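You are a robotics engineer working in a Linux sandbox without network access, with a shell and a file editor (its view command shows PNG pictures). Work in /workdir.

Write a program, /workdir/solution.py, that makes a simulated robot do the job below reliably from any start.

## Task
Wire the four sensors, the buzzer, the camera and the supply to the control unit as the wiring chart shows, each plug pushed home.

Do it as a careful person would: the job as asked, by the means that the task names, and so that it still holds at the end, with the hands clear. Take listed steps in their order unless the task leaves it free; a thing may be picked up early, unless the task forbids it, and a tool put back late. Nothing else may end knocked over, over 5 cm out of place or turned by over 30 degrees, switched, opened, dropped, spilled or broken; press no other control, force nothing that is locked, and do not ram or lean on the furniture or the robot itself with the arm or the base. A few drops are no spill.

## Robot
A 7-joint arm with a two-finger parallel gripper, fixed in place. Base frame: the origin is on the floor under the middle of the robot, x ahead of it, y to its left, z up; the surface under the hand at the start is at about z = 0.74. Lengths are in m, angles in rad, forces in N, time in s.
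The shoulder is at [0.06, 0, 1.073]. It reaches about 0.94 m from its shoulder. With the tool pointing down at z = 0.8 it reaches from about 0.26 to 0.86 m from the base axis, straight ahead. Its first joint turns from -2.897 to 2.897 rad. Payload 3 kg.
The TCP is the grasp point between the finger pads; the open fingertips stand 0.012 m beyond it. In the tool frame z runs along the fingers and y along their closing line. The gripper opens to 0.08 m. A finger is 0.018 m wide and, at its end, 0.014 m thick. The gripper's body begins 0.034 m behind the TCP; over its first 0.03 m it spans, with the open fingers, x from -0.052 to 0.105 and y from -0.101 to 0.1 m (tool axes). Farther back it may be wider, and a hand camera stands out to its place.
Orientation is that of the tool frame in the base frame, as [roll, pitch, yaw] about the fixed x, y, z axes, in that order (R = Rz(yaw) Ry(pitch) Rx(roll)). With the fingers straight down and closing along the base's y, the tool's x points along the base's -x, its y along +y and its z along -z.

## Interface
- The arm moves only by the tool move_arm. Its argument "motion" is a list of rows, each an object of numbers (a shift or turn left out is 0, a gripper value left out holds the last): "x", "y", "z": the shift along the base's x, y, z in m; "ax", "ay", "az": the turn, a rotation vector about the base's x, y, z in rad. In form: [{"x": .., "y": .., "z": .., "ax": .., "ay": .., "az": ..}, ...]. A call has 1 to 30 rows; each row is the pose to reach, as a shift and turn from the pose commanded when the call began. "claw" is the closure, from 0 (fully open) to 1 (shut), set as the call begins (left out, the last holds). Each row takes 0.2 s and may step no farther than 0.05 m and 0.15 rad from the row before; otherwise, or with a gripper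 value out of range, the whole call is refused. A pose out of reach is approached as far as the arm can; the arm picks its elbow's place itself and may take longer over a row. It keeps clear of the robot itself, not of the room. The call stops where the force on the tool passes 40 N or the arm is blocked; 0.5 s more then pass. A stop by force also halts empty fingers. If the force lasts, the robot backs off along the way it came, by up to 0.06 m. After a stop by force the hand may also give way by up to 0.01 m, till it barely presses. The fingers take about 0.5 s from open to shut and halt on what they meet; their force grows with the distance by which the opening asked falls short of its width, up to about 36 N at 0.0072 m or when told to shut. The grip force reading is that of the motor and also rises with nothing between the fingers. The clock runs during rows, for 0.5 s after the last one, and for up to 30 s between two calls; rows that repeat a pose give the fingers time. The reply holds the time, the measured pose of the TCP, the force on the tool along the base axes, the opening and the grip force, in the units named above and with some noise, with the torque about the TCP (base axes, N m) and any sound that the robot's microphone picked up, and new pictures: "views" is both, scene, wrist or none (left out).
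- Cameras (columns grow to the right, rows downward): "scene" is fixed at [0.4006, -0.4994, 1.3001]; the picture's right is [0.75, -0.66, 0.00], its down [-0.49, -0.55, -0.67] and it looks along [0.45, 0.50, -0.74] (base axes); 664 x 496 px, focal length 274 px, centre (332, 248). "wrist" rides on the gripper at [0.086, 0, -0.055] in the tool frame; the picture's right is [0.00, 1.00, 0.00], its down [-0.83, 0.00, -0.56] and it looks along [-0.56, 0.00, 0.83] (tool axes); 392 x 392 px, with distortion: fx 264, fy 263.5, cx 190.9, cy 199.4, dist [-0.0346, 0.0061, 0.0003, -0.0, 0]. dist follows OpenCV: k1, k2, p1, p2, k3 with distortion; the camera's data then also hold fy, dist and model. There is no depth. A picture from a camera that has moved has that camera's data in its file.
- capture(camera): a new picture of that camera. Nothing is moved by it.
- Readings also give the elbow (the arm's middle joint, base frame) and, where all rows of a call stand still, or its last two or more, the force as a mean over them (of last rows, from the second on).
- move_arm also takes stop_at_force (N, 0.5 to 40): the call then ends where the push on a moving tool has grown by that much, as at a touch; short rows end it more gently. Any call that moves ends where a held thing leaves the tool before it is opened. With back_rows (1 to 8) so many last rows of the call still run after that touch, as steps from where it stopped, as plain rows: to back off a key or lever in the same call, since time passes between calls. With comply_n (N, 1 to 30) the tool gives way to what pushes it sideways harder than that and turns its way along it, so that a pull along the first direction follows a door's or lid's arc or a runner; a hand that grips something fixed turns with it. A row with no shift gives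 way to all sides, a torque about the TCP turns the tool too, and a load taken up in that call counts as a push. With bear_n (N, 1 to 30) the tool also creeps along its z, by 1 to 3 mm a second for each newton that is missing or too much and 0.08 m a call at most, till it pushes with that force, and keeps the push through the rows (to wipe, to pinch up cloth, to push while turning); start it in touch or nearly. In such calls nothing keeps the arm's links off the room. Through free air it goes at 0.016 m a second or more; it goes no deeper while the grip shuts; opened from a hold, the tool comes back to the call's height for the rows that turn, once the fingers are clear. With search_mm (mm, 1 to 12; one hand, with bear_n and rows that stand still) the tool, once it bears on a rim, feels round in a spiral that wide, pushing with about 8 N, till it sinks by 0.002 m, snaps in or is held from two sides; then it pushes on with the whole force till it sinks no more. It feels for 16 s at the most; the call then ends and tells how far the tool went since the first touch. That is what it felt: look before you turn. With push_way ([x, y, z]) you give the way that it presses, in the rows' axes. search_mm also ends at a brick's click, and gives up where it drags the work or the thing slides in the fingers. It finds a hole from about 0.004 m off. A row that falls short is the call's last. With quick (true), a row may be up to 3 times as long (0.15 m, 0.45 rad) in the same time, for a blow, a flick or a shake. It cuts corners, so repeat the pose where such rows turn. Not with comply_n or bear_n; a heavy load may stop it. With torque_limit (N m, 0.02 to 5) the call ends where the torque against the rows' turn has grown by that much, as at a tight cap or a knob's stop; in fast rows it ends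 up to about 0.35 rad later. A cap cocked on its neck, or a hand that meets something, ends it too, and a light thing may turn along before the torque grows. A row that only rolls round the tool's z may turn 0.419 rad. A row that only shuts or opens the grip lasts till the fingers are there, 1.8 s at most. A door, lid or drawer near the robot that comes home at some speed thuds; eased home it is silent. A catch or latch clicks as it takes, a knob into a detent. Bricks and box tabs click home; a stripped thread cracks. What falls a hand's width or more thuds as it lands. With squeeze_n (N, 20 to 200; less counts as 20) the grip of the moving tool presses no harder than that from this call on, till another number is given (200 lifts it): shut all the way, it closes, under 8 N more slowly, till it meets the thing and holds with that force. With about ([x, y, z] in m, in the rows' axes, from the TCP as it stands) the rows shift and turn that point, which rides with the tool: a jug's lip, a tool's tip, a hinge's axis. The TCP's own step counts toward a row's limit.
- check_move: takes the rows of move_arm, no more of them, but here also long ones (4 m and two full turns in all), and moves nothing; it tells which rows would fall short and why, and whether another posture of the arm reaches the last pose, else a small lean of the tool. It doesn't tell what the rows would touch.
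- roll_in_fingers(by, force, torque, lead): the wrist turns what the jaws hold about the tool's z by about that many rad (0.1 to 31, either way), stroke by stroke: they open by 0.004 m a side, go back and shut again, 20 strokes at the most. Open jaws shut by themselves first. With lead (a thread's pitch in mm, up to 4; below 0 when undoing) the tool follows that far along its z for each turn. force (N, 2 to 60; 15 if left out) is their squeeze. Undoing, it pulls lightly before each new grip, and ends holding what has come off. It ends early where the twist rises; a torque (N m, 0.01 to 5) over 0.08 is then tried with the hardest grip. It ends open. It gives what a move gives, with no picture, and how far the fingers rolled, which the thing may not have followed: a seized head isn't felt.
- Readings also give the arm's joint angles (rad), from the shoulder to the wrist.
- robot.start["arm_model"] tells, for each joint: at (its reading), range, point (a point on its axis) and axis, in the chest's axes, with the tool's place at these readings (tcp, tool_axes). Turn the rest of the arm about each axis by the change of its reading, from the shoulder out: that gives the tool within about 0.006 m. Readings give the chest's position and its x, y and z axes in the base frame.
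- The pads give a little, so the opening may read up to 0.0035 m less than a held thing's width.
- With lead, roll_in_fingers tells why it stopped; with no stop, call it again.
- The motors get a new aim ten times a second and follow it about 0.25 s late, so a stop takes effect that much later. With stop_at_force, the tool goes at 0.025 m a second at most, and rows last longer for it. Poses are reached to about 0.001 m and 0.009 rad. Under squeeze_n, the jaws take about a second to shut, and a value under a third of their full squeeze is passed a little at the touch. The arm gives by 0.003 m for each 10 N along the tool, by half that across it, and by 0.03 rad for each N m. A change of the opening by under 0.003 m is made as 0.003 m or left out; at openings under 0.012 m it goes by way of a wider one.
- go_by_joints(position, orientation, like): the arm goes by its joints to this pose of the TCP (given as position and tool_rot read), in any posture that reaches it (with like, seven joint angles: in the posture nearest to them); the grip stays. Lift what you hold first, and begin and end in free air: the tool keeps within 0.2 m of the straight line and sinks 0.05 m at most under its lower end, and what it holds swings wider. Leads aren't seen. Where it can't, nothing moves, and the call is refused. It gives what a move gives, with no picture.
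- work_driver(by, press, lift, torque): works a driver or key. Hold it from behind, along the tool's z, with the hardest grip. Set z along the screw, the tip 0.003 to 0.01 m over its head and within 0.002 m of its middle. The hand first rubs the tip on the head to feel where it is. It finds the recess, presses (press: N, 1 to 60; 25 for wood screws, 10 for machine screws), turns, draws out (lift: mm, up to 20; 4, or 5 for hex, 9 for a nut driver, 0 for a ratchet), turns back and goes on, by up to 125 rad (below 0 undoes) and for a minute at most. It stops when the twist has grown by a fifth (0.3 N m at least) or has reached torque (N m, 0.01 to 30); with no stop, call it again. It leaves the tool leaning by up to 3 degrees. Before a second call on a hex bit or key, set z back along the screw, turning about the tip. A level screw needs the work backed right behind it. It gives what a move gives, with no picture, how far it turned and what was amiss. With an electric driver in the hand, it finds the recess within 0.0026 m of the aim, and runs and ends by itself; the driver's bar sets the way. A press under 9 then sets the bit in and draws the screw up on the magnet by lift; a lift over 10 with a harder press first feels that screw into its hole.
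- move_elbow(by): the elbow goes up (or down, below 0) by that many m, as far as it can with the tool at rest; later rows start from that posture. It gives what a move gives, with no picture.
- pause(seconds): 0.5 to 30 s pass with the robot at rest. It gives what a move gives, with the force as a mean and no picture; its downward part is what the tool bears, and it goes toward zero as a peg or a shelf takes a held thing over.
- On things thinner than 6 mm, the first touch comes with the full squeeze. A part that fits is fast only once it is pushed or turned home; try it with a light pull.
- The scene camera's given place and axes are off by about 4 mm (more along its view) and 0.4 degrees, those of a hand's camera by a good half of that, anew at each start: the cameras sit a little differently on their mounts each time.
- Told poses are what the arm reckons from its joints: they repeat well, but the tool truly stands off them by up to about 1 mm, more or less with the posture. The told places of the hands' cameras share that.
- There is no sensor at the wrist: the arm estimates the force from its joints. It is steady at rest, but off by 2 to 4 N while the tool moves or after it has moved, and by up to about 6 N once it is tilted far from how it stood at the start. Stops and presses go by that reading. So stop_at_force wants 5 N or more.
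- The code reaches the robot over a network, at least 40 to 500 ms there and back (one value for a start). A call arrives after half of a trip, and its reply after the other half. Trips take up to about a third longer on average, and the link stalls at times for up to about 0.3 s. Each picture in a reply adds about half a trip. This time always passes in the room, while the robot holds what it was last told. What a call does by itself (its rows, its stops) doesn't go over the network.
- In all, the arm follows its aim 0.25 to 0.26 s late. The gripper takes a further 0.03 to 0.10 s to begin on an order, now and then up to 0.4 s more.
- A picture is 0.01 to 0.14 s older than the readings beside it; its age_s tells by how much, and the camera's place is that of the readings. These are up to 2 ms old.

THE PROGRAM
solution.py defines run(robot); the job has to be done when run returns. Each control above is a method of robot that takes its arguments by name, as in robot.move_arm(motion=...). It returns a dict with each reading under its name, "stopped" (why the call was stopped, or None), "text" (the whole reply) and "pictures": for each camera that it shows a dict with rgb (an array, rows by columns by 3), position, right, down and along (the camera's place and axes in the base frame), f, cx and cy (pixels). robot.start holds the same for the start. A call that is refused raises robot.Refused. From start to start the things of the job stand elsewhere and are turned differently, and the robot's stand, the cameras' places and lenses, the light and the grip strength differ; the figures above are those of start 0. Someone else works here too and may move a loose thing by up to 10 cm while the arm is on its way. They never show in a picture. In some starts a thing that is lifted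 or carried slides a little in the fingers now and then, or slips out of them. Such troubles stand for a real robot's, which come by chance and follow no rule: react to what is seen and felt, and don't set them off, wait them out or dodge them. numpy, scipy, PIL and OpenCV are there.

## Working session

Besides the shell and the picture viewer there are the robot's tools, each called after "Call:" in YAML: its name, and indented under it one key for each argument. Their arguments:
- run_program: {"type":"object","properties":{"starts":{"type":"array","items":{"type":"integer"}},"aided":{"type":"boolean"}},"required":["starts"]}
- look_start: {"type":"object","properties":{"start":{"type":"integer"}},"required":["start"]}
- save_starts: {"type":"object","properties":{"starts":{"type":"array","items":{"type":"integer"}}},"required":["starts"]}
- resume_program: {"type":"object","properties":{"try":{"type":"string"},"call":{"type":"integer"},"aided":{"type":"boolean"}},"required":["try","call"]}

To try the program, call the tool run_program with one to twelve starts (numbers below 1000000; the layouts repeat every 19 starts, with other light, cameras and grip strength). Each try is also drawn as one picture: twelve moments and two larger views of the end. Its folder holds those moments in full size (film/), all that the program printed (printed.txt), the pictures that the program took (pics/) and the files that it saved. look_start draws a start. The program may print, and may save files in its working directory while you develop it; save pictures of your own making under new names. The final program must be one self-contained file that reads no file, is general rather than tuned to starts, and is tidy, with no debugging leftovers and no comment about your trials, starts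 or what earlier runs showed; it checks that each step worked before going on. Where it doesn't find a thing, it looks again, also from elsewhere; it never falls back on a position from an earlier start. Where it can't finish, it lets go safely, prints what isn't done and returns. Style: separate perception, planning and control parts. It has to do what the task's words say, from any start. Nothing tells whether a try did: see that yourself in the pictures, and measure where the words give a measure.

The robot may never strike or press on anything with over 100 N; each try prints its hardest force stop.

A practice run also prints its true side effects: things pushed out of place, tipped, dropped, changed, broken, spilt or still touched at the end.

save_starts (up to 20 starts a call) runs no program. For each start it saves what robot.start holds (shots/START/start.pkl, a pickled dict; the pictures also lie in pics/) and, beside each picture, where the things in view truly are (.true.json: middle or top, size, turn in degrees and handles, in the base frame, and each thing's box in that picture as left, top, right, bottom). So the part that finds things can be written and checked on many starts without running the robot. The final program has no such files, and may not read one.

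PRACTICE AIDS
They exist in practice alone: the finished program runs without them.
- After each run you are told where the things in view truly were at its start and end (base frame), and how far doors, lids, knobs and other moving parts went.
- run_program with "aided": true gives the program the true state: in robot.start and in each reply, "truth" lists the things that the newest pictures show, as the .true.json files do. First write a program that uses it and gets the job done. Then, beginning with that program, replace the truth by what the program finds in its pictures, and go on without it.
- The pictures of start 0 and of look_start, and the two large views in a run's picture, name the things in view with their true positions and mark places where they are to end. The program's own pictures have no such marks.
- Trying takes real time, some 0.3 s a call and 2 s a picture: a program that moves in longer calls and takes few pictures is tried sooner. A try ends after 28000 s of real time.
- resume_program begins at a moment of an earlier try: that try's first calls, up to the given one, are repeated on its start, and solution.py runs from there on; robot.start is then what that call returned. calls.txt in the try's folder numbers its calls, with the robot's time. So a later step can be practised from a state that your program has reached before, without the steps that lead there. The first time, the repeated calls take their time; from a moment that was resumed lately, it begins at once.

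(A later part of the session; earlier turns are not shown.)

```bash
cd /workdir; cat parts/80_hands.py; cat parts/90_job.py
```

```text
# ---------------------------------------------------------------------------
# Control: picking, carrying and plugging
# ---------------------------------------------------------------------------

class Hands:
    CARRY_HEIGHT = 0.105
    CLEAR_HEIGHT = 0.13
    STAND_OFF = 0.019           # from the seat; the pin's tip is then 9 mm clear of the socket
    HANG_LENGTH, HANG_OFFSET = 0.405, 0.06      # of a hanging lead's lower end, below and behind the held plug

    def __init__(self, arm, row):
        self.arm, self.row = arm, row

    def holding(self, grasp):
        low, high = (0.0012, 0.0065) if grasp.kind == 'cord' else (0.0135, 0.017)
        return low < self.arm.opening < high

    def let_go(self, opening=0.022):
        """Open the fingers and draw them up; if they are caught under a cord, step aside and try again."""
        arm, row = self.arm, self.row
        arm.set_fingers(opening)
        low = arm.position[2]
        for out, side in ((1, 0), (0, 1), (0, -2), (2, 1)):
            if arm.creep(arm.above(row.table + self.CLEAR_HEIGHT)):
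                return
            down = np.r_[arm.position[:2], max(arm.position[2] - 0.03, low)]
            arm.creep((down, arm.axes), (down + 0.025 * (side * left_of(row.heading) - out * ahead(row.heading)), arm.axes))

    def pick(self, grasp):
        """Grip the plug or its cord where it lies; tells whether that alone is between the fingers."""
        arm, axes = self.arm, grasp.axes
        over = np.r_[grasp.position[:2], self.row.table + self.CLEAR_HEIGHT]
        if arm.move((over, axes), (over - 0.05 * UP, axes), opening=grasp.opening):
            on_table = grasp.position[2] < self.row.table + FINGER_TIP + 0.001
            near = grasp.position + (0.003 if on_table else 0.0) * UP
            if arm.creep((near + 0.018 * UP, axes)):
                arm.move((near, axes), step=0.0025, stop_at_force=7)
            if arm.position[2] < near[2] + 0.002:
                if on_table:
                    arm.move((grasp.position - 0.003 * UP, axes), step=0.001, stop_at_force=5)
                    arm.move((arm.position + 0.0008 * UP, axes))
                arm.set_fingers(0.0)
                if self.holding(grasp):
                    return True
        self.let_go(grasp.opening)
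        return False

    def laying_pose(self, grasp, place, heading):
        return grasp.hand_for(np.r_[place[:2], self.row.table + BODY_HALF_WIDTH + 0.001], heading)

    def lay_down(self, grasp, place, heading, lift=0.02):
        """Take the held plug to this place just above the table and leave it there; tells whether it got there."""
        arm = self.arm
        position, axes = self.laying_pose(grasp, place, heading)
        level = max(position[2] + lift, arm.position[2])
        drawn_back = arm.position - 0.02 * (grasp.kind == 'cord') * ahead(grasp.plug.heading)
        arrived = arm.creep((np.r_[drawn_back[:2], level], arm.axes), (np.r_[position[:2], level], axes))
        arrived = arrived and self.holding(grasp)
        if self.holding(grasp) and self.row.out(arm.position) > 0.03:
            arm.move((np.r_[arm.position[:2], position[2]], arm.axes), step=0.004, stop_at_force=6)
        self.let_go(min(grasp.opening, 0.022))
        return arrived

    def carry(self, grasp, position, axes):
        """Lift the held plug over the others, first toward the devices, and lower it to this pose."""
        arm, row = self.arm, self.row
        out, side = row.out(arm.position), row.side(arm.position)
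        inward = row.point(min(out, 0.09), side + 0.25 * (row.side(position) - side), self.CARRY_HEIGHT)
        return arm.creep((arm.position + 0.02 * UP, arm.axes), (inward, arm.axes),
                         (np.r_[position[:2], inward[2] - 0.02], axes), (position, axes)) and self.holding(grasp)

    def hanging_pose(self, grasp, point, heading, clearance):
        """The pose of the tool at which the held lead hangs down to so far above this point."""
        top = np.r_[point[:2], self.row.table + self.HANG_LENGTH + clearance] + self.HANG_OFFSET * ahead(heading)
        return grasp.hand_for(top, heading)

    def lift_clear(self, grasp, point, shake):
        """Draw the whole lead up over this point; a shake throws off a cord that has caught on its lower plug."""
        arm = self.arm
        top, axes = self.hanging_pose(grasp, point, grasp.plug.heading, 0.1)
        if not arm.creep((arm.position + 0.03 * UP, arm.axes), (top - 0.35 * UP, axes), (top, axes)):
            return False
        if shake:
            arm.robot.capture(camera='scene')
            for way in (left_of(self.row.heading), ahead(self.row.heading)):
                arm.move(*[(top - 0.02 * UP + swing * way, axes) for swing in (0.03, -0.03, 0.03, -0.03, 0)], step=0.048)
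                arm.robot.capture(camera='scene')
        return self.holding(grasp)

    def laying_path(self, grasp, curve):
        """The poses that set the hanging lead down along this curve, its lower plug first."""
        run = np.diff(curve, axis=0)
        headings = np.arctan2(run[:, 1], run[:, 0])
        facings = self.row.heading + np.clip(wrap(headings - self.row.heading), -1.3, 1.3)
        aloft = np.cumsum(np.linalg.norm(run, axis=1)[::-1])[::-1] + PLUG_HALF_LENGTH
        tip = curve[0] - 0.02 * ahead(headings[0])
        poses = [self.hanging_pose(grasp, tip, facings[0], clearance) for clearance in (0.08, 0.0)]
        for k in np.flatnonzero(aloft > 0.11)[::4]:
            poses.append(grasp.hand_for(curve[k] + aloft[k] * (0.42 * ahead(headings[k]) + 0.82 * UP), facings[k]))
        return poses

    def push_home(self, grasp, socket, seat):
        """Push the held plug in, rocking it if it sticks; tells whether it snapped into its seat."""
        arm, heard = self.arm, len(self.arm.sounds)
        push = dict(bear_n=30, push_way=ahead(self.row.heading).tolist())
        arm.call('move_arm', motion=[{}] * 2, search_mm=5, **push)
        # A pin that hangs low makes the hand ride up at the hole, and has to be raised.
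        tilt = left_of(self.row.heading) * (-1 if arm.position[2] > seat[2] + 0.0005 else 1)
        for turn in (0.12 * tilt, -0.22 * tilt, 0.1 * tilt + 0.05 * UP, -0.1 * UP):
            if 'snap' in arm.sounds[heard:] or not self.holding(grasp):
                break
            rows = [motion_row(np.zeros(3), min(share, 1) * turn) for share in np.arange(1, 11) / 8]
            arm.call('move_arm', motion=rows, about=(socket - arm.position).tolist(), **push)
        return 'snap' in arm.sounds[heard:] and self.holding(grasp) and np.linalg.norm(seat - arm.position) < 0.012

    def plug_in(self, grasp, name):
        """Take the held plug to the socket and push it home; else it is laid back where it was."""
        arm = self.arm
        seat, axes = grasp.hand_for(seated_plug(self.row, name, grasp.plug.colour).middle, self.row.heading)
        ready = seat - self.STAND_OFF * ahead(self.row.heading)
        if self.carry(grasp, ready, axes):
            arm.move((ready, axes))
            if self.push_home(grasp, self.row.socket(name), seat):
                self.let_go()
                return True
            arm.move((ready, axes), step=0.005)
        if self.holding(grasp):
            self.lay_down(grasp, grasp.plug.middle, grasp.plug.heading)
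        else:
            self.let_go()
        return False

    def press_again(self, plug):
        """Grip a seated plug and push it to the end of its socket."""
        arm, axes = self.arm, tool_axes(plug.heading, np.radians(15))
        grasp = Grasp(plug, 'plug', plug.points([[-0.007, 0, 0.0095]])[0], axes, 0.022, 0.0, np.radians(15), 0.0)
        if not self.pick(grasp):
            return False
        arm.call('move_arm', motion=[{}] * 12, bear_n=30, push_way=ahead(plug.heading).tolist())
        self.let_go()
        return True


# ---------------------------------------------------------------------------
# The job
# ---------------------------------------------------------------------------

class Wiring:
    """Keeps what has been plugged in, and works through the chart: look, plan one step, do it."""
    MOST_STEPS = 48
    MOST_CLEARINGS = 9
    SURE = 0.3                  # the most doubt about a lead that is acted on

    def __init__(self, arm, eyes):
        self.arm, self.eyes, self.row = arm, eyes, eyes.row
        self.hands = Hands(arm, self.row)
        self.seated = {}
        self.earlier = []       # the leads as they were last known
        self.failures = []      # grasps that came to nothing
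        self.misses = []        # plugs that a step failed on, as they lay
        self.clearings = 0      # plugs laid aside since one last went in
        self.detours = 0        # how often in a row a plug meant for its socket was laid aside instead
        self.found_out = 0      # how many plugs were seen to have come out again

    def open_sockets(self):
        return [name for _, *names in CHART for name in names if name not in self.seated]

    def setbacks(self, plug):
        return sum(plug.distance(missed) < 0.015 for missed in self.misses)

    def leads_in(self, sights):
        """The unfinished leads in these views, and whether all of them show whole and unmistakably."""
        leads, wanted = [], 0
        for colour in COLOURS:
            wires = [names for shade, *names in CHART if shade == colour and not set(names) <= set(self.seated)]
            anchors = [self.seated[name] for names in wires for name in names if name in self.seated]
            earlier = [lead for lead in self.earlier if lead.colour == colour]
            leads += find_leads(sights, colour, len(wires), anchors, earlier) if wires else []
            wanted += len(wires)
        return leads, len(leads) == wanted and all(lead.plugs[1].score and lead.doubt < self.SURE for lead in leads)

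    def survey(self):
        """Check the seated plugs and find the loose ones, with a second look from elsewhere if need be."""
        sights = self.eyes.overhead([-0.27, -0.09, 0.09, 0.27], list(self.seated.values()))
        for name in [name for name in self.seated if seen_empty([sight.view for sight in sights], self.row, name)]:
            del self.seated[name]
            self.found_out += 1
        leads, clear = self.leads_in(sights)
        if not clear:
            sights += self.eyes.overhead([-0.34, -0.18, 0.0, 0.18, 0.34], list(self.seated.values()), 0.21, 0.31)
            leads, clear = self.leads_in(sights)
        self.arm.straighten()
        self.earlier = [lead for lead in leads if lead.doubt < self.SURE] + ([] if clear else self.earlier[:7])
        stacked = {pair for pair in itertools.permutations(leads, 2) if lies_on(sights, *pair)}
        return Layout(self.row, leads, self.seated, stacked)

    def grasps_for(self, step, layout):
        """Look closely at the plug of this step; the ways to grip it, the best first."""
        plug, seated = step.plug, list(self.seated.values())
        others = [other for other in layout.loose if other is not plug]
        sights, grasps = [], []
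        for quarters in ([1, 0], [-1]):
            sights += self.eyes.around(plug, seated, quarters)
            if not sights:
                continue
            close = fit_plug(sights, plug)
            found = plug.score > 0 and close.score > 0.47 and close.distance(plug) < 0.012
            grasps = ranked(body_grasps(sights, close, others, seated), self.failures) if found else []
            if len(sights) > 1 and grasps and grasps[0].cost < 1:
                return grasps
        if len(sights) > 1 and (grasps or plug.score == 0 or self.setbacks(plug)):
            cords = [lead.cords[0] for lead in layout.leads if lead is not step.lead]
            grasps += ranked(cord_grasps(sights, plug, step.lead.cord_of(plug), cords, seated), self.failures)
        return sorted(grasps, key=lambda grasp: grasp.cost)

    def remember(self, step, plug):
        """Note where the plug of this step is now."""
        plugs = tuple(plug if old is step.plug else old for old in step.lead.plugs)
        self.earlier = [replace(lead, plugs=plugs) if lead is step.lead else lead for lead in self.earlier]

    def plug_in(self, step, grasp):
        if not (self.hands.pick(grasp) and self.hands.plug_in(grasp, step.socket)):
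            return False
        self.seated[step.socket] = seated_plug(self.row, step.socket, step.plug.colour)
        self.remember(step, self.seated[step.socket])
        self.clearings = self.detours = 0
        return True

    def lay_aside(self, step, grasp, layout):
        heading = grasp.plug.heading
        if grasp.kind != 'cord':
            heading = self.row.heading + np.clip(wrap(heading - self.row.heading), -1.3, 1.3)
        lift = 0.02 + 0.025 * min(self.detours, 2)      # higher each time, to shake off what hangs on
        self.clearings += 1
        self.detours = self.detours + 1 if step.socket else 0
        for place in layout.free_places(step, heading)[0][:40:2]:
            if self.arm.reaches((grasp.position, grasp.axes), self.hands.laying_pose(grasp, place, heading)):
                if not (self.hands.pick(grasp) and self.hands.lay_down(grasp, place, heading, lift)):
                    return False
                self.remember(step, Plug(step.plug.colour, place, heading))
                return True
        return False

    def carry_out(self, step, layout):
        """Plug the step's plug in if it can be gripped for that, else lay it aside; tells whether that worked."""
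        arm = self.arm
        plugging = step.socket and (step.lead in layout.untouched or step.lead.doubt < self.SURE or self.detours > 1)

        @functools.lru_cache(None)
        def socket_in_reach(lean):
            return arm.reaches((self.row.point(0.018, self.row.sides[step.socket], SOCKET_HEIGHT + 0.01),
                                tool_axes(self.row.heading, lean)))

        tested = []
        for grasp in self.grasps_for(step, layout):
            inserting = plugging and grasp.kind == 'plug'
            if grasp.cost > 25 or len(tested) > 30:
                break
            if inserting and not socket_in_reach(grasp.lean):
                continue
            if any(np.allclose(grasp.axes, other.axes) and grasp.kind != 'cord' for other in tested):
                continue
            tested.append(grasp)
            if arm.reaches((grasp.position, grasp.axes)):
                if self.plug_in(step, grasp) if inserting else self.lay_aside(step, grasp, layout):
                    return True
                self.failures.append(grasp)
                break
        return False

    def work(self):
        """Returns what is not done."""
        idle = 0
        for _ in range(self.MOST_STEPS):
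            layout = self.survey()
            step = layout.next_step(self.setbacks, self.clearings < self.MOST_CLEARINGS)
            idle = 0 if step else idle + 1
            if not self.open_sockets() or idle > 2:
                break
            if step and not self.carry_out(step, layout):
                self.misses.append(step.plug)
        unsure = []
        if self.arm.sounds.count('pop') > self.found_out:
            unsure = [name for name, plug in self.seated.items() if not self.hands.press_again(plug)]
        return [f'no plug in {name}' for name in self.open_sockets()] + [f'{name} may be loose' for name in unsure]


def run(robot):
    arm = Arm(robot)
    eyes = Eyes(arm)
    undone = Wiring(arm, eyes).work() if eyes.find_row() else ['the sockets were not found']
    print('Not done: ' + ', '.join(undone) + '.' if undone else 'All fourteen plugs are home.')
```

```bash
cd /workdir; cat tmp/exp2.py; cat tmp/cross.py; cat dev/trace.py
```

```text
def _work(self):
    arm,row,hands=self.arm,self.row,self.hands
    def look():
        sights=self.eyes.overhead([-0.27,-0.09,0.09,0.27],list(self.seated.values())); leads,clear=self.leads_in(sights)
        lay=Layout(row,leads,self.seated,set()); _survey(self,lay); return lay,find_crossings(sights,leads)
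    rng=np.random.default_rng(int(arm.robot.start['pictures']['wrist']['rgb'].sum()))
    for rnd in range(2):
        lay,X=look()
        cover=lambda a,b:sum(c.sign for c in X if c.upper is a and c.lower is b)
        A=[a for a,b in itertools.permutations(lay.untouched,2) if cover(a,b) and cover(b,a)]
        _log('CLASPS',len(A))
        if not A and rnd: return ['experiment']
        A=A or lay.untouched
        a=A[rng.integers(len(A))]; n=len(course_of(a))
        opts=sorted((min([(c.along[a] if k==0 else n-c.along[a],c.along[a]) for c in X if c.lower is a],default=(n,n//2)),k) for k in (0,1))
        var=int(rng.integers(2)); (free,at),k=opts[var]
        _log('VARIANT',['under-first','over-first'][var],a.colour,free)
        wires=[w[1:] for w in CHART if w[0]==a.colour and not set(w[1:])&set(self.seated)]
        ways=sorted([w for s in wires for w in lay.layings(a,s)],key=lambda w:w[0])
        step=Step(a,a.plugs[k]); _step(self,step,lay)
        G=[g for g in self.grasps_for(step,lay) if g.kind=='plug'][::20][:6]
        if not G: return ['no grasp']
        for cost,socket,curve in ways:
            if arm.reaches(hands.laying_path(G[0],curve)[0]): break
        _log('LAYING',socket,'%.1f'%cost,_rs(curve[0]))
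        _EV[-1]['notes'].append(('curve',curve))
        ok=False
        for g in G:
            if arm.reaches((g.position,g.axes)) and hands.pick(g): ok=True; break
        if not ok: return ['no grasp']
        x=course_of(a)[at]; x=row.point(min(row.out(x),0.24),row.side(x),0)
        r=hands.lift_clear(g,x,True); _log('LIFTED',r)
        path=hands.laying_path(g,curve)
        arm.creep(*path[:2]); r=arm.robot.capture(camera='scene')
        _log('TOUCH',[(_rs(t.middle),round(np.degrees(t.pitch))) for t in _tp() if t.colour==a.colour and t.middle[2]>row.table+0.013],'tip',_rs(curve[0]))
        seat,axes=g.hand_for(seated_plug(row,socket,a.colour).middle,row.heading); ready=seat-hands.STAND_OFF*ahead(row.heading)
        r=arm.creep(*path[2:],(np.r_[ready[:2],row.table+0.085],axes),(ready,axes)); arm.move((ready,axes))
        if r and hands.push_home(g,row.socket(socket),seat): self.seated[socket]=seated_plug(row,socket,a.colour); _log('SEATED')
        hands.let_go()
    look()
    return ['experiment']
Wiring.work=_work

@dataclass
class Crossing:
    upper: Lead
    lower: Lead
    along: dict             # for each of the two leads, the index on its course
    sign: int


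def course_of(lead):
    body = np.outer(np.arange(BODY_HALF_LENGTH, -PLUG_HALF_LENGTH + 0.001, -CORD_STEP), [1, 0, 0])
    return np.vstack([lead.plugs[0].points(body), lead.cords[0], lead.plugs[1].points(body[::-1])])


def crossings2(first, second):
    def sides(a, b):
        run, offset = np.diff(a, axis=0)[:, None], b[None] - a[:-1, None]
        return np.diff(np.sign(run[..., 0] * offset[..., 1] - run[..., 1] * offset[..., 0]))
    turns = sides(first, second)
    return [(i, j, int(np.sign(turns[i, j]))) for i, j in np.argwhere(turns * sides(second, first).T)]


def unbroken(sights, lead, index, others):
    course = course_of(lead)
    steps = np.arange(max(index - 10, 0), min(index + 11, len(course) - 1), 0.25)
    line = np.stack([np.interp(steps, np.arange(len(course)), column) for column in course.T], 1)
    across = np.cross(UP, np.gradient(line, axis=0)) / (0.25 * CORD_STEP)
    sight = nearest_sights(sights, course[index])[0]
    tint = sight.masks[lead.colour] * sight.view.rgb.max(2)
    glow = sight.view.sample(tint, line[:, None] + np.linspace(-0.003, 0.003, 7)[:, None] * across[:, None]).max(1)
    gaps = np.abs(steps[:, None] - np.r_[index, others] - 0.5)
    sleeve = np.abs(np.minimum(steps, len(course) - 1 - steps) - 7) < 1.8
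    own = (gaps[:, 0] <= np.minimum(gaps.min(1), 3)) & ~sleeve
    return glow[own].min(initial=255) / (np.percentile(glow, 80) + 1)


def find_crossings(sights, leads):
    found = []
    meets = {(a, b): crossings2(course_of(a), course_of(b)) for a, b in itertools.permutations(leads, 2)}
    for a, b in itertools.combinations(leads, 2):
        if a.colour == b.colour:
            continue
        for i, j, sign in meets[a, b]:
            shown = [0.6 if lead.colour == 'black' else
                     unbroken(sights, lead, k, [m[0] for other in leads if other is not lead for m in meets[lead, other]])
                     for lead, k in ((a, i), (b, j))]
            found.append(Crossing(a, b, {a: i, b: j}, sign) if shown[0] > shown[1] else Crossing(b, a, {a: i, b: j}, -sign))
            found[-1].shown = shown
    return found

# ---- development only: logging ----
import pickle as _pk, time as _tm
_LOG=open('log.txt','w'); _EV=[]; _ST={'call':0,'truth':None,'row':None,'pic':0}
np.set_printoptions(precision=1,suppress=True,linewidth=200)
def _log(*a): print(*a,file=_LOG,flush=True)
def _rs(p):
    r=_ST['row']; return '(%.0f,%.0f,%.1f)'%(1000*r.out(p),1000*r.side(p),1000*(p[2]-r.table)) if r else str(p)
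def _tp():
    return [Plug(t['name'].split()[0],np.array(t['centre']),np.radians(t['yaw']+90),np.radians(90-t['tilt'])) for t in (_ST['truth'] or []) if 'plug' in t['name']]
def _ps(p):
    s='%s%s h%.0f p%.0f s%.2f'%(p.colour,_rs(p.middle),np.degrees(wrap(p.heading-_ST['row'].heading)),np.degrees(p.pitch),p.score)
    T=[(np.linalg.norm(t.middle-p.middle),k,t) for k,t in enumerate(_tp()) if t.colour==p.colour]
    if T:
        d,k,t=min(T,key=lambda x:x[0]); e=(p.middle-t.middle)*1000
        s+=' [T%d e%.1f,%.1f,%.1f dh%.0f tp%.0f]'%(k,e@ahead(t.heading),e@left_of(t.heading),e[2],np.degrees(wrap(p.heading-t.heading)),np.degrees(t.pitch)) if d<0.015 else ' [T?]'
    return s
class _Robot:
    def __init__(s,r): s.r=r; s.start=r.start; s.Refused=r.Refused; _ST['truth']=r.start.get('truth')
    def __getattr__(s,n):
        f=getattr(s.r,n)
        def g(**k):
            r=f(**k); _ST['call']+=1
            if n=='check_move':
                if r.get('would fall short'): _log('   unreachable',_ST.get('j'),r['text'][:160].replace('\n',' '))
                return r
            if r.get('pictures') and r.get('truth'): _ST['truth']=r['truth']
            if n=='move_arm':
                _ST['t']=r['t']; _ST['j']=np.round(r['joint angles'],1).tolist()
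                quiet='views' in k and not r.get('stopped') and not r.get('heard')
                if not quiet: _log('  #%d t%.0f'%(_ST['call'],r['t']),len(k['motion']),{a:(round(b,2) if isinstance(b,float) else b) for a,b in k.items() if a not in('motion','push_way','views','about')},_rs(np.array(r['position'])),'w%.1f'%(1000*r['gripper_width']),'F',r['wrist_force'],r.get('heard') or '',r.get('the tool went since the first touch') or '',(r.get('stopped') or '')[:70])
            return r
        return g
def _dump(x):
    if isinstance(x,Plug): return dict(plug=(x.colour,x.middle,x.heading,x.pitch,x.score))
    return x
_sights=Eyes.sights
def _sights2(s,choices,seated):
    _ST['row']=s.row
    S=_sights(s,choices,seated)
    _EV.append(dict(call=_ST['call'],kind=_sys._getframe(1).f_code.co_name,pics=[x.view.picture for x in S],seated=[_dump(p) for p in seated],truth=_ST['truth'],row=(s.row.middle,s.row.heading,s.row.sides,s.mount),notes=[]))
    _log(' ev',len(_EV)-1,_EV[-1]['kind'],'#%d'%_ST['call'],len(S),_ST.get('j'))
    return S
import sys as _sys
Eyes.sights=_sights2
def _after(cls,name,f):
    old=getattr(cls,name)
    def g(s,*a,**k):
        r=old(s,*a,**k); f(s,r,*a,**k); return r
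    setattr(cls,name,g)
def _before(cls,name,f):
    old=getattr(cls,name)
    def g(s,*a,**k):
        f(s,*a,**k); return old(s,*a,**k)
    setattr(cls,name,g)
def _short(p): return '%s(%.0f,%.0f h%.0f s%.2f)'%(p.colour[:3],1000*_ST['row'].out(p.middle),1000*_ST['row'].side(p.middle),np.degrees(wrap(p.heading-_ST['row'].heading)),p.score)
def _survey(s,r):
    _log('    leads:',' | '.join('%s %s d%.2f'%(_short(l.plugs[0]),_short(l.plugs[1])[3:],l.doubt) for l in r.leads),'stacked',[(r.leads.index(a),r.leads.index(b)) for a,b in r.stacked],'out',s.found_out)
    _EV[-1]['leads']=[([_dump(p) for p in l.plugs],l.cords,l.doubt) for l in r.leads]; _EV[-1]['names']=list(s.seated)
    _pk.dump(_EV[_ST.get('saved',0):],open('ev%03d.pkl'%len(_EV),'wb')) if False else None
_after(Wiring,'survey',_survey)
def _step(s,step,layout):
    _ST['n']=_ST.get('n',0)+1
    _log('STEP',_ST['n'],'ev',len(_EV)-1,'#%d'%_ST['call'],step.socket or 'aside',_ps(step.plug),'doubt %.2f'%step.lead.doubt)
_before(Wiring,'carry_out',_step)
_after(Wiring,'carry_out',lambda s,r,*a:_log('RESULT',_ST['n'],'ok' if r else 'FAIL',len(s.seated)))
def _grasp(s,g):
    _log(' grasp',g.kind,'cost %.2f off %.1f rise %.1f open %.0f lean %.0f roll %.0f'%(g.cost,1000*(g.position-g.plug.middle)@g.plug.axis,1000*(g.position-g.plug.middle)[2],1000*g.opening,np.degrees(g.lean),np.degrees(np.arcsin(g.axes[2,1]))),_ps(g.plug))
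    _EV[-1]['notes'].append(('close',dict(plug=_dump(g.plug),position=g.position,axes=g.axes,kind=g.kind)))
_before(Hands,'pick',_grasp)
_before(Hands,'lay_down',lambda s,g,place,h,*a,**k:_log(' lay',_rs(place),'h%.0f'%np.degrees(wrap(h-s.row.heading))))
_before(Arm,'go_home',lambda s:_log('HOME'))
_run=run
def run(robot):
    t0=_tm.time()
    try: _run(_Robot(robot))
    except Exception:
        import traceback; _log(traceback.format_exc()); print('CRASH',traceback.format_exc()[-300:])
    finally:
        _pk.dump(_EV,open('events.pkl','wb')); _log('sim',_ST.get('t'),'real time',round(_tm.time()-t0),'cpu',round(_tm.process_time()))
```

```bash
cd /workdir; cat parts/60_arm.py parts/70_eyes.py parts/50_grasp.py; tail -c 600 solution.py
```

```text
# ---------------------------------------------------------------------------
# Control: the arm
# ---------------------------------------------------------------------------

def turn_between(first, second):
    return Rotation.from_matrix(second @ first.T).as_rotvec()


def motion_row(shift, turn):
    return dict(zip(('x', 'y', 'z', 'ax', 'ay', 'az'), map(float, np.r_[shift, turn])))


class Arm:
    """Moves the tool to poses of the base frame and keeps the last readings."""
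    MID_TURN = 0.4              # the middle of the wrist's range, as a heading against the way the arm points

    def __init__(self, robot):
        self.robot = robot
        self.reply = robot.start
        self.sounds = []

    def call(self, control, **arguments):
        self.reply = getattr(self.robot, control)(**arguments)
        self.sounds += re.findall(r'\w+', str(self.reply.get('heard') or ''))

    @property
    def position(self):
        return np.array(self.reply['position'], float)

    @property
    def axes(self):
        return Rotation.from_euler('xyz', self.reply['tool_rot']).as_matrix()

    @property
    def opening(self):
        return self.reply['gripper_width']

    def motion(self, poses):
        """The rows for these poses; the turn runs on smoothly past half a circle."""
        rows, last = [], np.zeros(3)
        for position, axes in poses:
            turn = turn_between(self.axes, axes)
            other_way = turn * (1 - 2 * np.pi / max(np.linalg.norm(turn), 1e-9))
            last = min(turn, other_way, key=lambda option: np.linalg.norm(option - last))
            rows.append(motion_row(position - self.position, last))
        return rows

    def waypoints(self, poses, step):
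        """Short steps through the poses. The hand turns by way of the middle of the wrist's range."""
        def bearing(position, axes):
            return wrap(np.arctan2(-axes[0, 1], axes[1, 1]) - np.arctan2(position[1], position[0]) - self.MID_TURN)

        rows, last = [], (self.position, self.axes)
        for pose in poses:
            swing = wrap(np.arctan2(pose[0][1], pose[0][0]) - np.arctan2(last[0][1], last[0][0]))
            spin = (bearing(*pose) - bearing(*last) + swing) * UP
            tip = turn_between(last[1], Rotation.from_rotvec(-spin).as_matrix() @ pose[1])
            count = int(np.ceil(max(np.linalg.norm(pose[0] - last[0]) / step,
                                    np.hypot(np.linalg.norm(spin), np.linalg.norm(tip)) / 0.12, 1)))
            for share in np.arange(1, count + 1) / count:
                turn = Rotation.from_rotvec(share * spin) * Rotation.from_rotvec(share * tip)
                rows.append((last[0] + share * (pose[0] - last[0]), turn.as_matrix() @ last[1]))
            last = pose
        return rows

    def move(self, *poses, step=0.04, look=False, opening=None, **options):
        """Go through the poses; tells whether the tool got to the last one without a stop."""
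        if opening is not None:
            options['claw'] = 1 - opening / 0.08
        rows = self.waypoints(poses, step)
        rows.append(rows[-1])
        while rows:
            batch, rows = rows[:22], rows[22:]
            views = {'views': 'wrist'} if look and not rows else {}
            self.call('move_arm', motion=self.motion(batch), **views, **options)
            if self.reply['stopped'] or np.linalg.norm(self.position - batch[-1][0]) > 0.006:
                return False
            if rows and np.linalg.norm(turn_between(self.axes, batch[-1][1])) > 0.03:
                return False
        return True

    def creep(self, *poses, step=0.03):
        """Go through the poses slowly, ending where something holds the tool back twice at the same place."""
        for pose in poses:
            stops = []
            while not self.move(pose, step=step, stop_at_force=8):
                if len(stops) > 2 or any(np.linalg.norm(self.position - stop) < 0.02 for stop in stops):
                    return False
                if 'force' not in (self.reply['stopped'] or ''):
                    return False
                stops.append(self.position)
        return True

    def above(self, height):
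        """The present pose, raised to this height if it is lower."""
        return np.r_[self.position[:2], max(height, self.position[2])], self.axes

    def set_fingers(self, opening):
        self.call('move_arm', motion=[{}] * 3, claw=1 - opening / 0.08)

    def reaches(self, *poses):
        rows = self.waypoints(poses, 0.2)
        rows = rows[::-1][::4][::-1]
        return not self.robot.check_move(motion=self.motion(rows)).get('would fall short')

    def go_home(self):
        """Back to the first posture, by the joints."""
        start = self.robot.start
        try:
            self.call('go_by_joints', position=start['position'], orientation=start['tool_rot'],
                      like=start['joint angles'])
        except self.robot.Refused:
            self.move((np.array(start['position']), Rotation.from_euler('xyz', start['tool_rot']).as_matrix()))

    def straighten(self):
        """Undo a twist of the upper arm, which builds up over many moves and narrows the reach."""
        if abs(self.reply['joint angles'][2] - self.robot.start['joint angles'][2]) > 0.4:
            self.go_home()

    def picture(self):
        return self.reply['pictures'].get('wrist') or self.robot.capture(camera='wrist')['pictures']['wrist']

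# ---------------------------------------------------------------------------
# Control: looking
# ---------------------------------------------------------------------------

class Eyes:
    """Takes the hand camera to where it sees what is asked for."""

    def __init__(self, arm):
        self.arm = arm
        self.row, self.mount = None, np.zeros(6)

    def take_picture(self, poses):
        """A picture from the first of these poses that the arm reaches, with the fingers wide open."""
        for pose in poses:
            if self.arm.reaches(pose):
                self.arm.move(pose, look=True, opening=0.08)
                return self.arm.picture()
        return None

    def find_row(self):
        """Find the sockets roughly, then measure them and the camera's mount from six sides."""
        position, axes = self.arm.position, self.arm.axes
        picture = self.arm.picture()
        for turn in np.radians([25, -25, 50, -50, 75]):
            row, support = guess_row(*ring_candidates(View(picture)))
            if support > 1.2:
                self.row = row
                pictures = [self.take_picture([(row.point(out, side, 0.17), tool_axes(row.heading + np.radians(yaw)))
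                                               for out in (0.12, 0.16, 0.2)])
                            for side, yaw in ((0.27, -20), (0.2, 20), (0.03, -25), (0.03, 25), (-0.18, -20), (-0.26, 20))]
                for _ in range(2):
                    self.row, self.mount, seen = adjust_row([p for p in pictures if p], self.row, self.mount)
                if len(seen) >= len(SOCKETS) - 1:
                    return True
                self.row, self.mount = None, np.zeros(6)
            spin = Rotation.from_rotvec(turn * UP)
            picture = self.take_picture([(spin.apply(position), spin.as_matrix() @ axes)]) or picture
        return False

    def sights(self, choices, seated):
        """A view for each list of camera poses (place, heading, lean), from the first in reach."""
        pictures = [self.take_picture([(place - tool_axes(heading, lean) @ CAMERA_IN_TOOL, tool_axes(heading, lean))
                                       for place, heading, lean in poses]) for poses in choices]
        return [Sight(View(picture, self.mount), self.row, seated) for picture in pictures if picture]

    def overhead(self, sides, seated, out=0.245, height=0.36):
        """Views from above at these places along the row, beginning at the nearer end."""
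        sides = sorted(sides, reverse=self.row.side(self.arm.position) > np.mean(sides))
        choices = [[(self.row.point(out + back, side, height), self.row.heading, np.radians(lean))
                    for back, lean in ((0, -22), (0.02, -20), (0.05, -16), (0.09, -12))] for side in sides]
        sights = self.sights(choices, seated)
        if len(sights) < len(sides):
            self.arm.go_home()
            sights = self.sights(choices, seated)
        return sights

    def around(self, plug, seated, quarters):
        """Close views of a plug, each turned by so many quarter turns from looking along it."""
        outward = np.arctan2(plug.middle[1], plug.middle[0])
        lengthwise = wrap(plug.heading - outward + np.pi * (abs(wrap(plug.heading - outward)) > np.pi / 2))
        gazes = [lengthwise - np.copysign(np.pi / 2, lengthwise) * quarter for quarter in quarters]
        return self.sights([[(np.r_[plug.middle[:2], self.row.table + 0.2] - 0.085 * ahead(outward + gaze)
                              - back * ahead(outward), outward + np.clip(gaze, -1.6, 1.6), np.radians(-10))
                             for back in (0, 0.025, -0.03, 0.05, 0.08, 0.12)] for gaze in gazes], seated)

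# ---------------------------------------------------------------------------
# Planning: the grip
# ---------------------------------------------------------------------------

NEAREST_REACH = 0.38        # nearer to the robot's axis the arm has no room to turn the hand


def tool_axes(heading, lean=0.0, roll=0.0):
    """The tool with its fingers down and its camera facing `heading`, tipped forward by `lean`."""
    upright = np.column_stack([-ahead(heading), left_of(heading), -UP])
    return (Rotation.from_rotvec(roll * ahead(heading))
            * Rotation.from_rotvec(-lean * left_of(heading))).as_matrix() @ upright


# The underside of the gripper's body and camera, and the fingers at their usual opening, in the tool frame.
HAND_POINTS = np.vstack([lattice(np.linspace(-0.045, 0.045, 5), np.linspace(-0.1, 0.1, 15), [-0.034]),
                         lattice([0.065, 0.085, 0.105], np.linspace(-0.045, 0.045, 7), [-0.036])])
FINGER_POINTS = lattice([-FINGER_HALF_WIDTH, 0, FINGER_HALF_WIDTH], [-0.025, -0.012, 0.012, 0.025],
                        [FINGER_TIP, 0, -0.015])


def intrusion(row, seated, position, axes):
    """How deep the hand at this pose reaches into the table, the devices or a seated plug; below 0 if clear."""
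    points = position + np.vstack([HAND_POINTS, FINGER_POINTS]) @ axes.T
    out, side, height = row.out(points), row.side(points), points[:, 2] - row.table
    depths = [np.min([0.002 - out, DEVICE_HEIGHT - height, 0.39 - np.abs(side)], axis=0),
              0.02 - height[:len(HAND_POINTS)], 0.001 - height]
    for plug in seated:
        depths.append(np.min([0.042 - out, SOCKET_HEIGHT + 0.01 - height,
                              0.011 - np.abs(side - row.side(plug.middle))], axis=0))
    return np.concatenate(depths).max()


@dataclass
class Grasp:
    plug: Plug
    kind: str               # 'plug' is fit for plugging in; 'reversed' and 'cord' only serve to move the plug
    position: np.ndarray
    axes: np.ndarray
    opening: float
    turn: float             # of the hand against the plug's heading
    lean: float             # of the hand once the plug is level
    cost: float

    def hand_for(self, middle, heading):
        """The pose of the tool that brings the held plug level to this place."""
        axes = tool_axes(heading + self.turn, self.lean)
        return middle - axes @ ((self.plug.middle - self.position) @ self.axes), axes


class Surroundings:
    """The room around a plug as cubes of 2 mm, along its pin, to its left and above the table."""
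    PITCH = 0.002

    def __init__(self, sights, plug, others):
        table = sights[0].row.table
        self.along, self.across, self.height = (np.arange(low, high + 1e-6, self.PITCH) for low, high
                                                in ((-0.06, 0.06), (-0.036, 0.036), (0.002, 0.044)))
        cubes = lattice(self.along, self.across, self.height)
        points = Plug(plug.colour, np.r_[plug.middle[:2], table], plug.heading).points(cubes)
        shape = (len(self.along), len(self.across), len(self.height))
        self.filled = ramp(clutter(sights, plug, points.reshape(*shape, 3)), 0.3, 0.7).reshape(shape)
        for other in others:
            offset = np.abs((points - other.middle) @ np.array([other.axis, left_of(other.heading), UP]).T)
            self.filled[(offset < [BODY_HALF_LENGTH, BODY_HALF_WIDTH, BODY_HALF_WIDTH]).all(1).reshape(shape)] = 1

    def volume(self, along, across, lowest):
        """What fills the box within these bounds, in cubic millimetres."""
        def share(values, low, high):
            return np.clip(np.minimum(values - low, high - values) / self.PITCH + 0.5, 0, 1)
        return 8 * np.einsum('ijk,i,j,k->', self.filled, share(self.along, *along),
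                             share(self.across, *across), share(self.height, lowest, 1.0), optimize=True)

    def in_the_way(self, offset, opening, tip):
        """What fingers that come down here would meet, or shut in between them."""
        reach = opening / 2 + FINGER_THICKNESS + 0.001
        along = (offset - FINGER_HALF_WIDTH - 0.002, offset + FINGER_HALF_WIDTH + 0.001)
        return self.volume(along, (-reach, reach), tip)


def body_grasps(sights, plug, others, seated):
    """Ways to grip the plug by its body."""
    row = sights[0].row
    room = Surroundings(sights, plug, others)
    stances = [('plug', 0.0, lean, 2 * abs(lean - 0.21)) for lean in np.radians([12, 16, 7, 2])]
    stances += [('reversed', np.pi, lean, 1.5 + abs(lean)) for lean in np.radians([0, 12, -12])]
    for offset, opening, rise in itertools.product([-0.006, -0.009, -0.003, 0.0], [0.026, 0.021], [0.0095, 0.0115]):
        grip = plug.middle + offset * plug.axis
        blocked = room.in_the_way(offset, opening, grip[2] + rise - FINGER_TIP - row.table + 0.001)
        awkward = 100 * abs(offset + 0.006) + 0.3 * (opening < 0.025) + 0.3 * (rise > 0.01)
        for (kind, turn, lean, bother), roll in itertools.product(stances, np.radians([0, -7, 7])):
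            axes = tool_axes(plug.heading + turn, lean, roll)
            position = grip + rise * Rotation.from_rotvec(roll * ahead(plug.heading + turn)).apply(UP)
            cost = (blocked / 100 + awkward + bother + 4 * abs(roll)
                    + 1000 * max(intrusion(row, seated, position, axes), 0))
            yield Grasp(plug, kind, position, axes, opening, turn, lean - plug.pitch * np.cos(turn), cost)


def cord_grasps(sights, plug, cord, other_cords, seated):
    """Ways to grip the plug's cord, where that lies free."""
    row = sights[0].row
    flat = replace(plug, middle=np.r_[plug.middle[:2], row.table + BODY_HALF_WIDTH], pitch=0.0)
    beside = np.arange(0.006, 0.025, 0.002)
    cubes = lattice(np.arange(-0.011, 0.012, 0.002), np.r_[-beside, beside], np.arange(0.002, 0.04, 0.002))
    for k in range(3, 26, 2):
        heading = np.arctan2(*(cord[k - 2] - cord[k + 2])[1::-1])
        point, support = locate_cord(sights, plug.colour, cord[k], heading)
        tip = max(point[2] - 0.014, row.table)
        points = Plug(plug.colour, np.r_[point[:2], tip], heading).points(cubes)
        filled = np.min([sight.view.sample(sight.things, points[None], 1.0) for sight in sights], axis=0)
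        gap = np.linalg.norm((np.vstack([cord[k + 12:], *other_cords]) - cord[k])[:, :2], axis=1).min()
        base = (3.5 + 8 * ramp(filled, 0.3, 0.7).sum() / 100 + 20 * k * CORD_STEP + 15 * max(0.8 - support, 0)
                + 10 * ramp(gap, 0.016, 0.008))
        outward = np.arctan2(point[1], point[0])
        facing = heading + np.pi * (abs(wrap(heading - outward)) > np.pi / 2)
        for lean in np.radians([0, 10]):
            axes = tool_axes(facing, lean)
            position = np.r_[point[:2], tip + 0.4 * FINGER_HALF_WIDTH * lean] - FINGER_TIP * axes[:, 2]
            cost = base + 4 * lean + 1000 * max(intrusion(row, seated, position + 0.003 * UP, axes), 0)
            if np.linalg.norm(point[:2]) > NEAREST_REACH:
                yield Grasp(flat, 'cord', position, axes, 0.017, facing - plug.heading, lean, cost)


def ranked(grasps, failures):
    """The grasps, the best first; one that is like a grasp that has failed counts as worse."""
    def cost(grasp):
        gaps = [np.linalg.norm(grasp.position - failed.position) for failed in failures
                if failed.kind == grasp.kind and failed.plug.distance(grasp.plug) < 0.015]
        return grasp.cost + sum(1.5 + 1.5 * (gap < 0.0025) for gap in gaps)

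    return sorted((replace(grasp, cost=cost(grasp)) for grasp in grasps), key=lambda grasp: grasp.cost)
       _log('TOUCH',[(_rs(t.middle),round(np.degrees(t.pitch))) for t in _tp() if t.colour==a.colour and t.middle[2]>row.table+0.013],'tip',_rs(curve[0]))
        seat,axes=g.hand_for(seated_plug(row,socket,a.colour).middle,row.heading); ready=seat-hands.STAND_OFF*ahead(row.heading)
        r=arm.creep(*path[2:],(np.r_[ready[:2],row.table+0.085],axes),(ready,axes)); arm.move((ready,axes))
        if r and hands.push_home(g,row.socket(socket),seat): self.seated[socket]=seated_plug(row,socket,a.colour); _log('SEATED')
        hands.let_go()
    look()
    return ['experiment']
Wiring.work=_work
```

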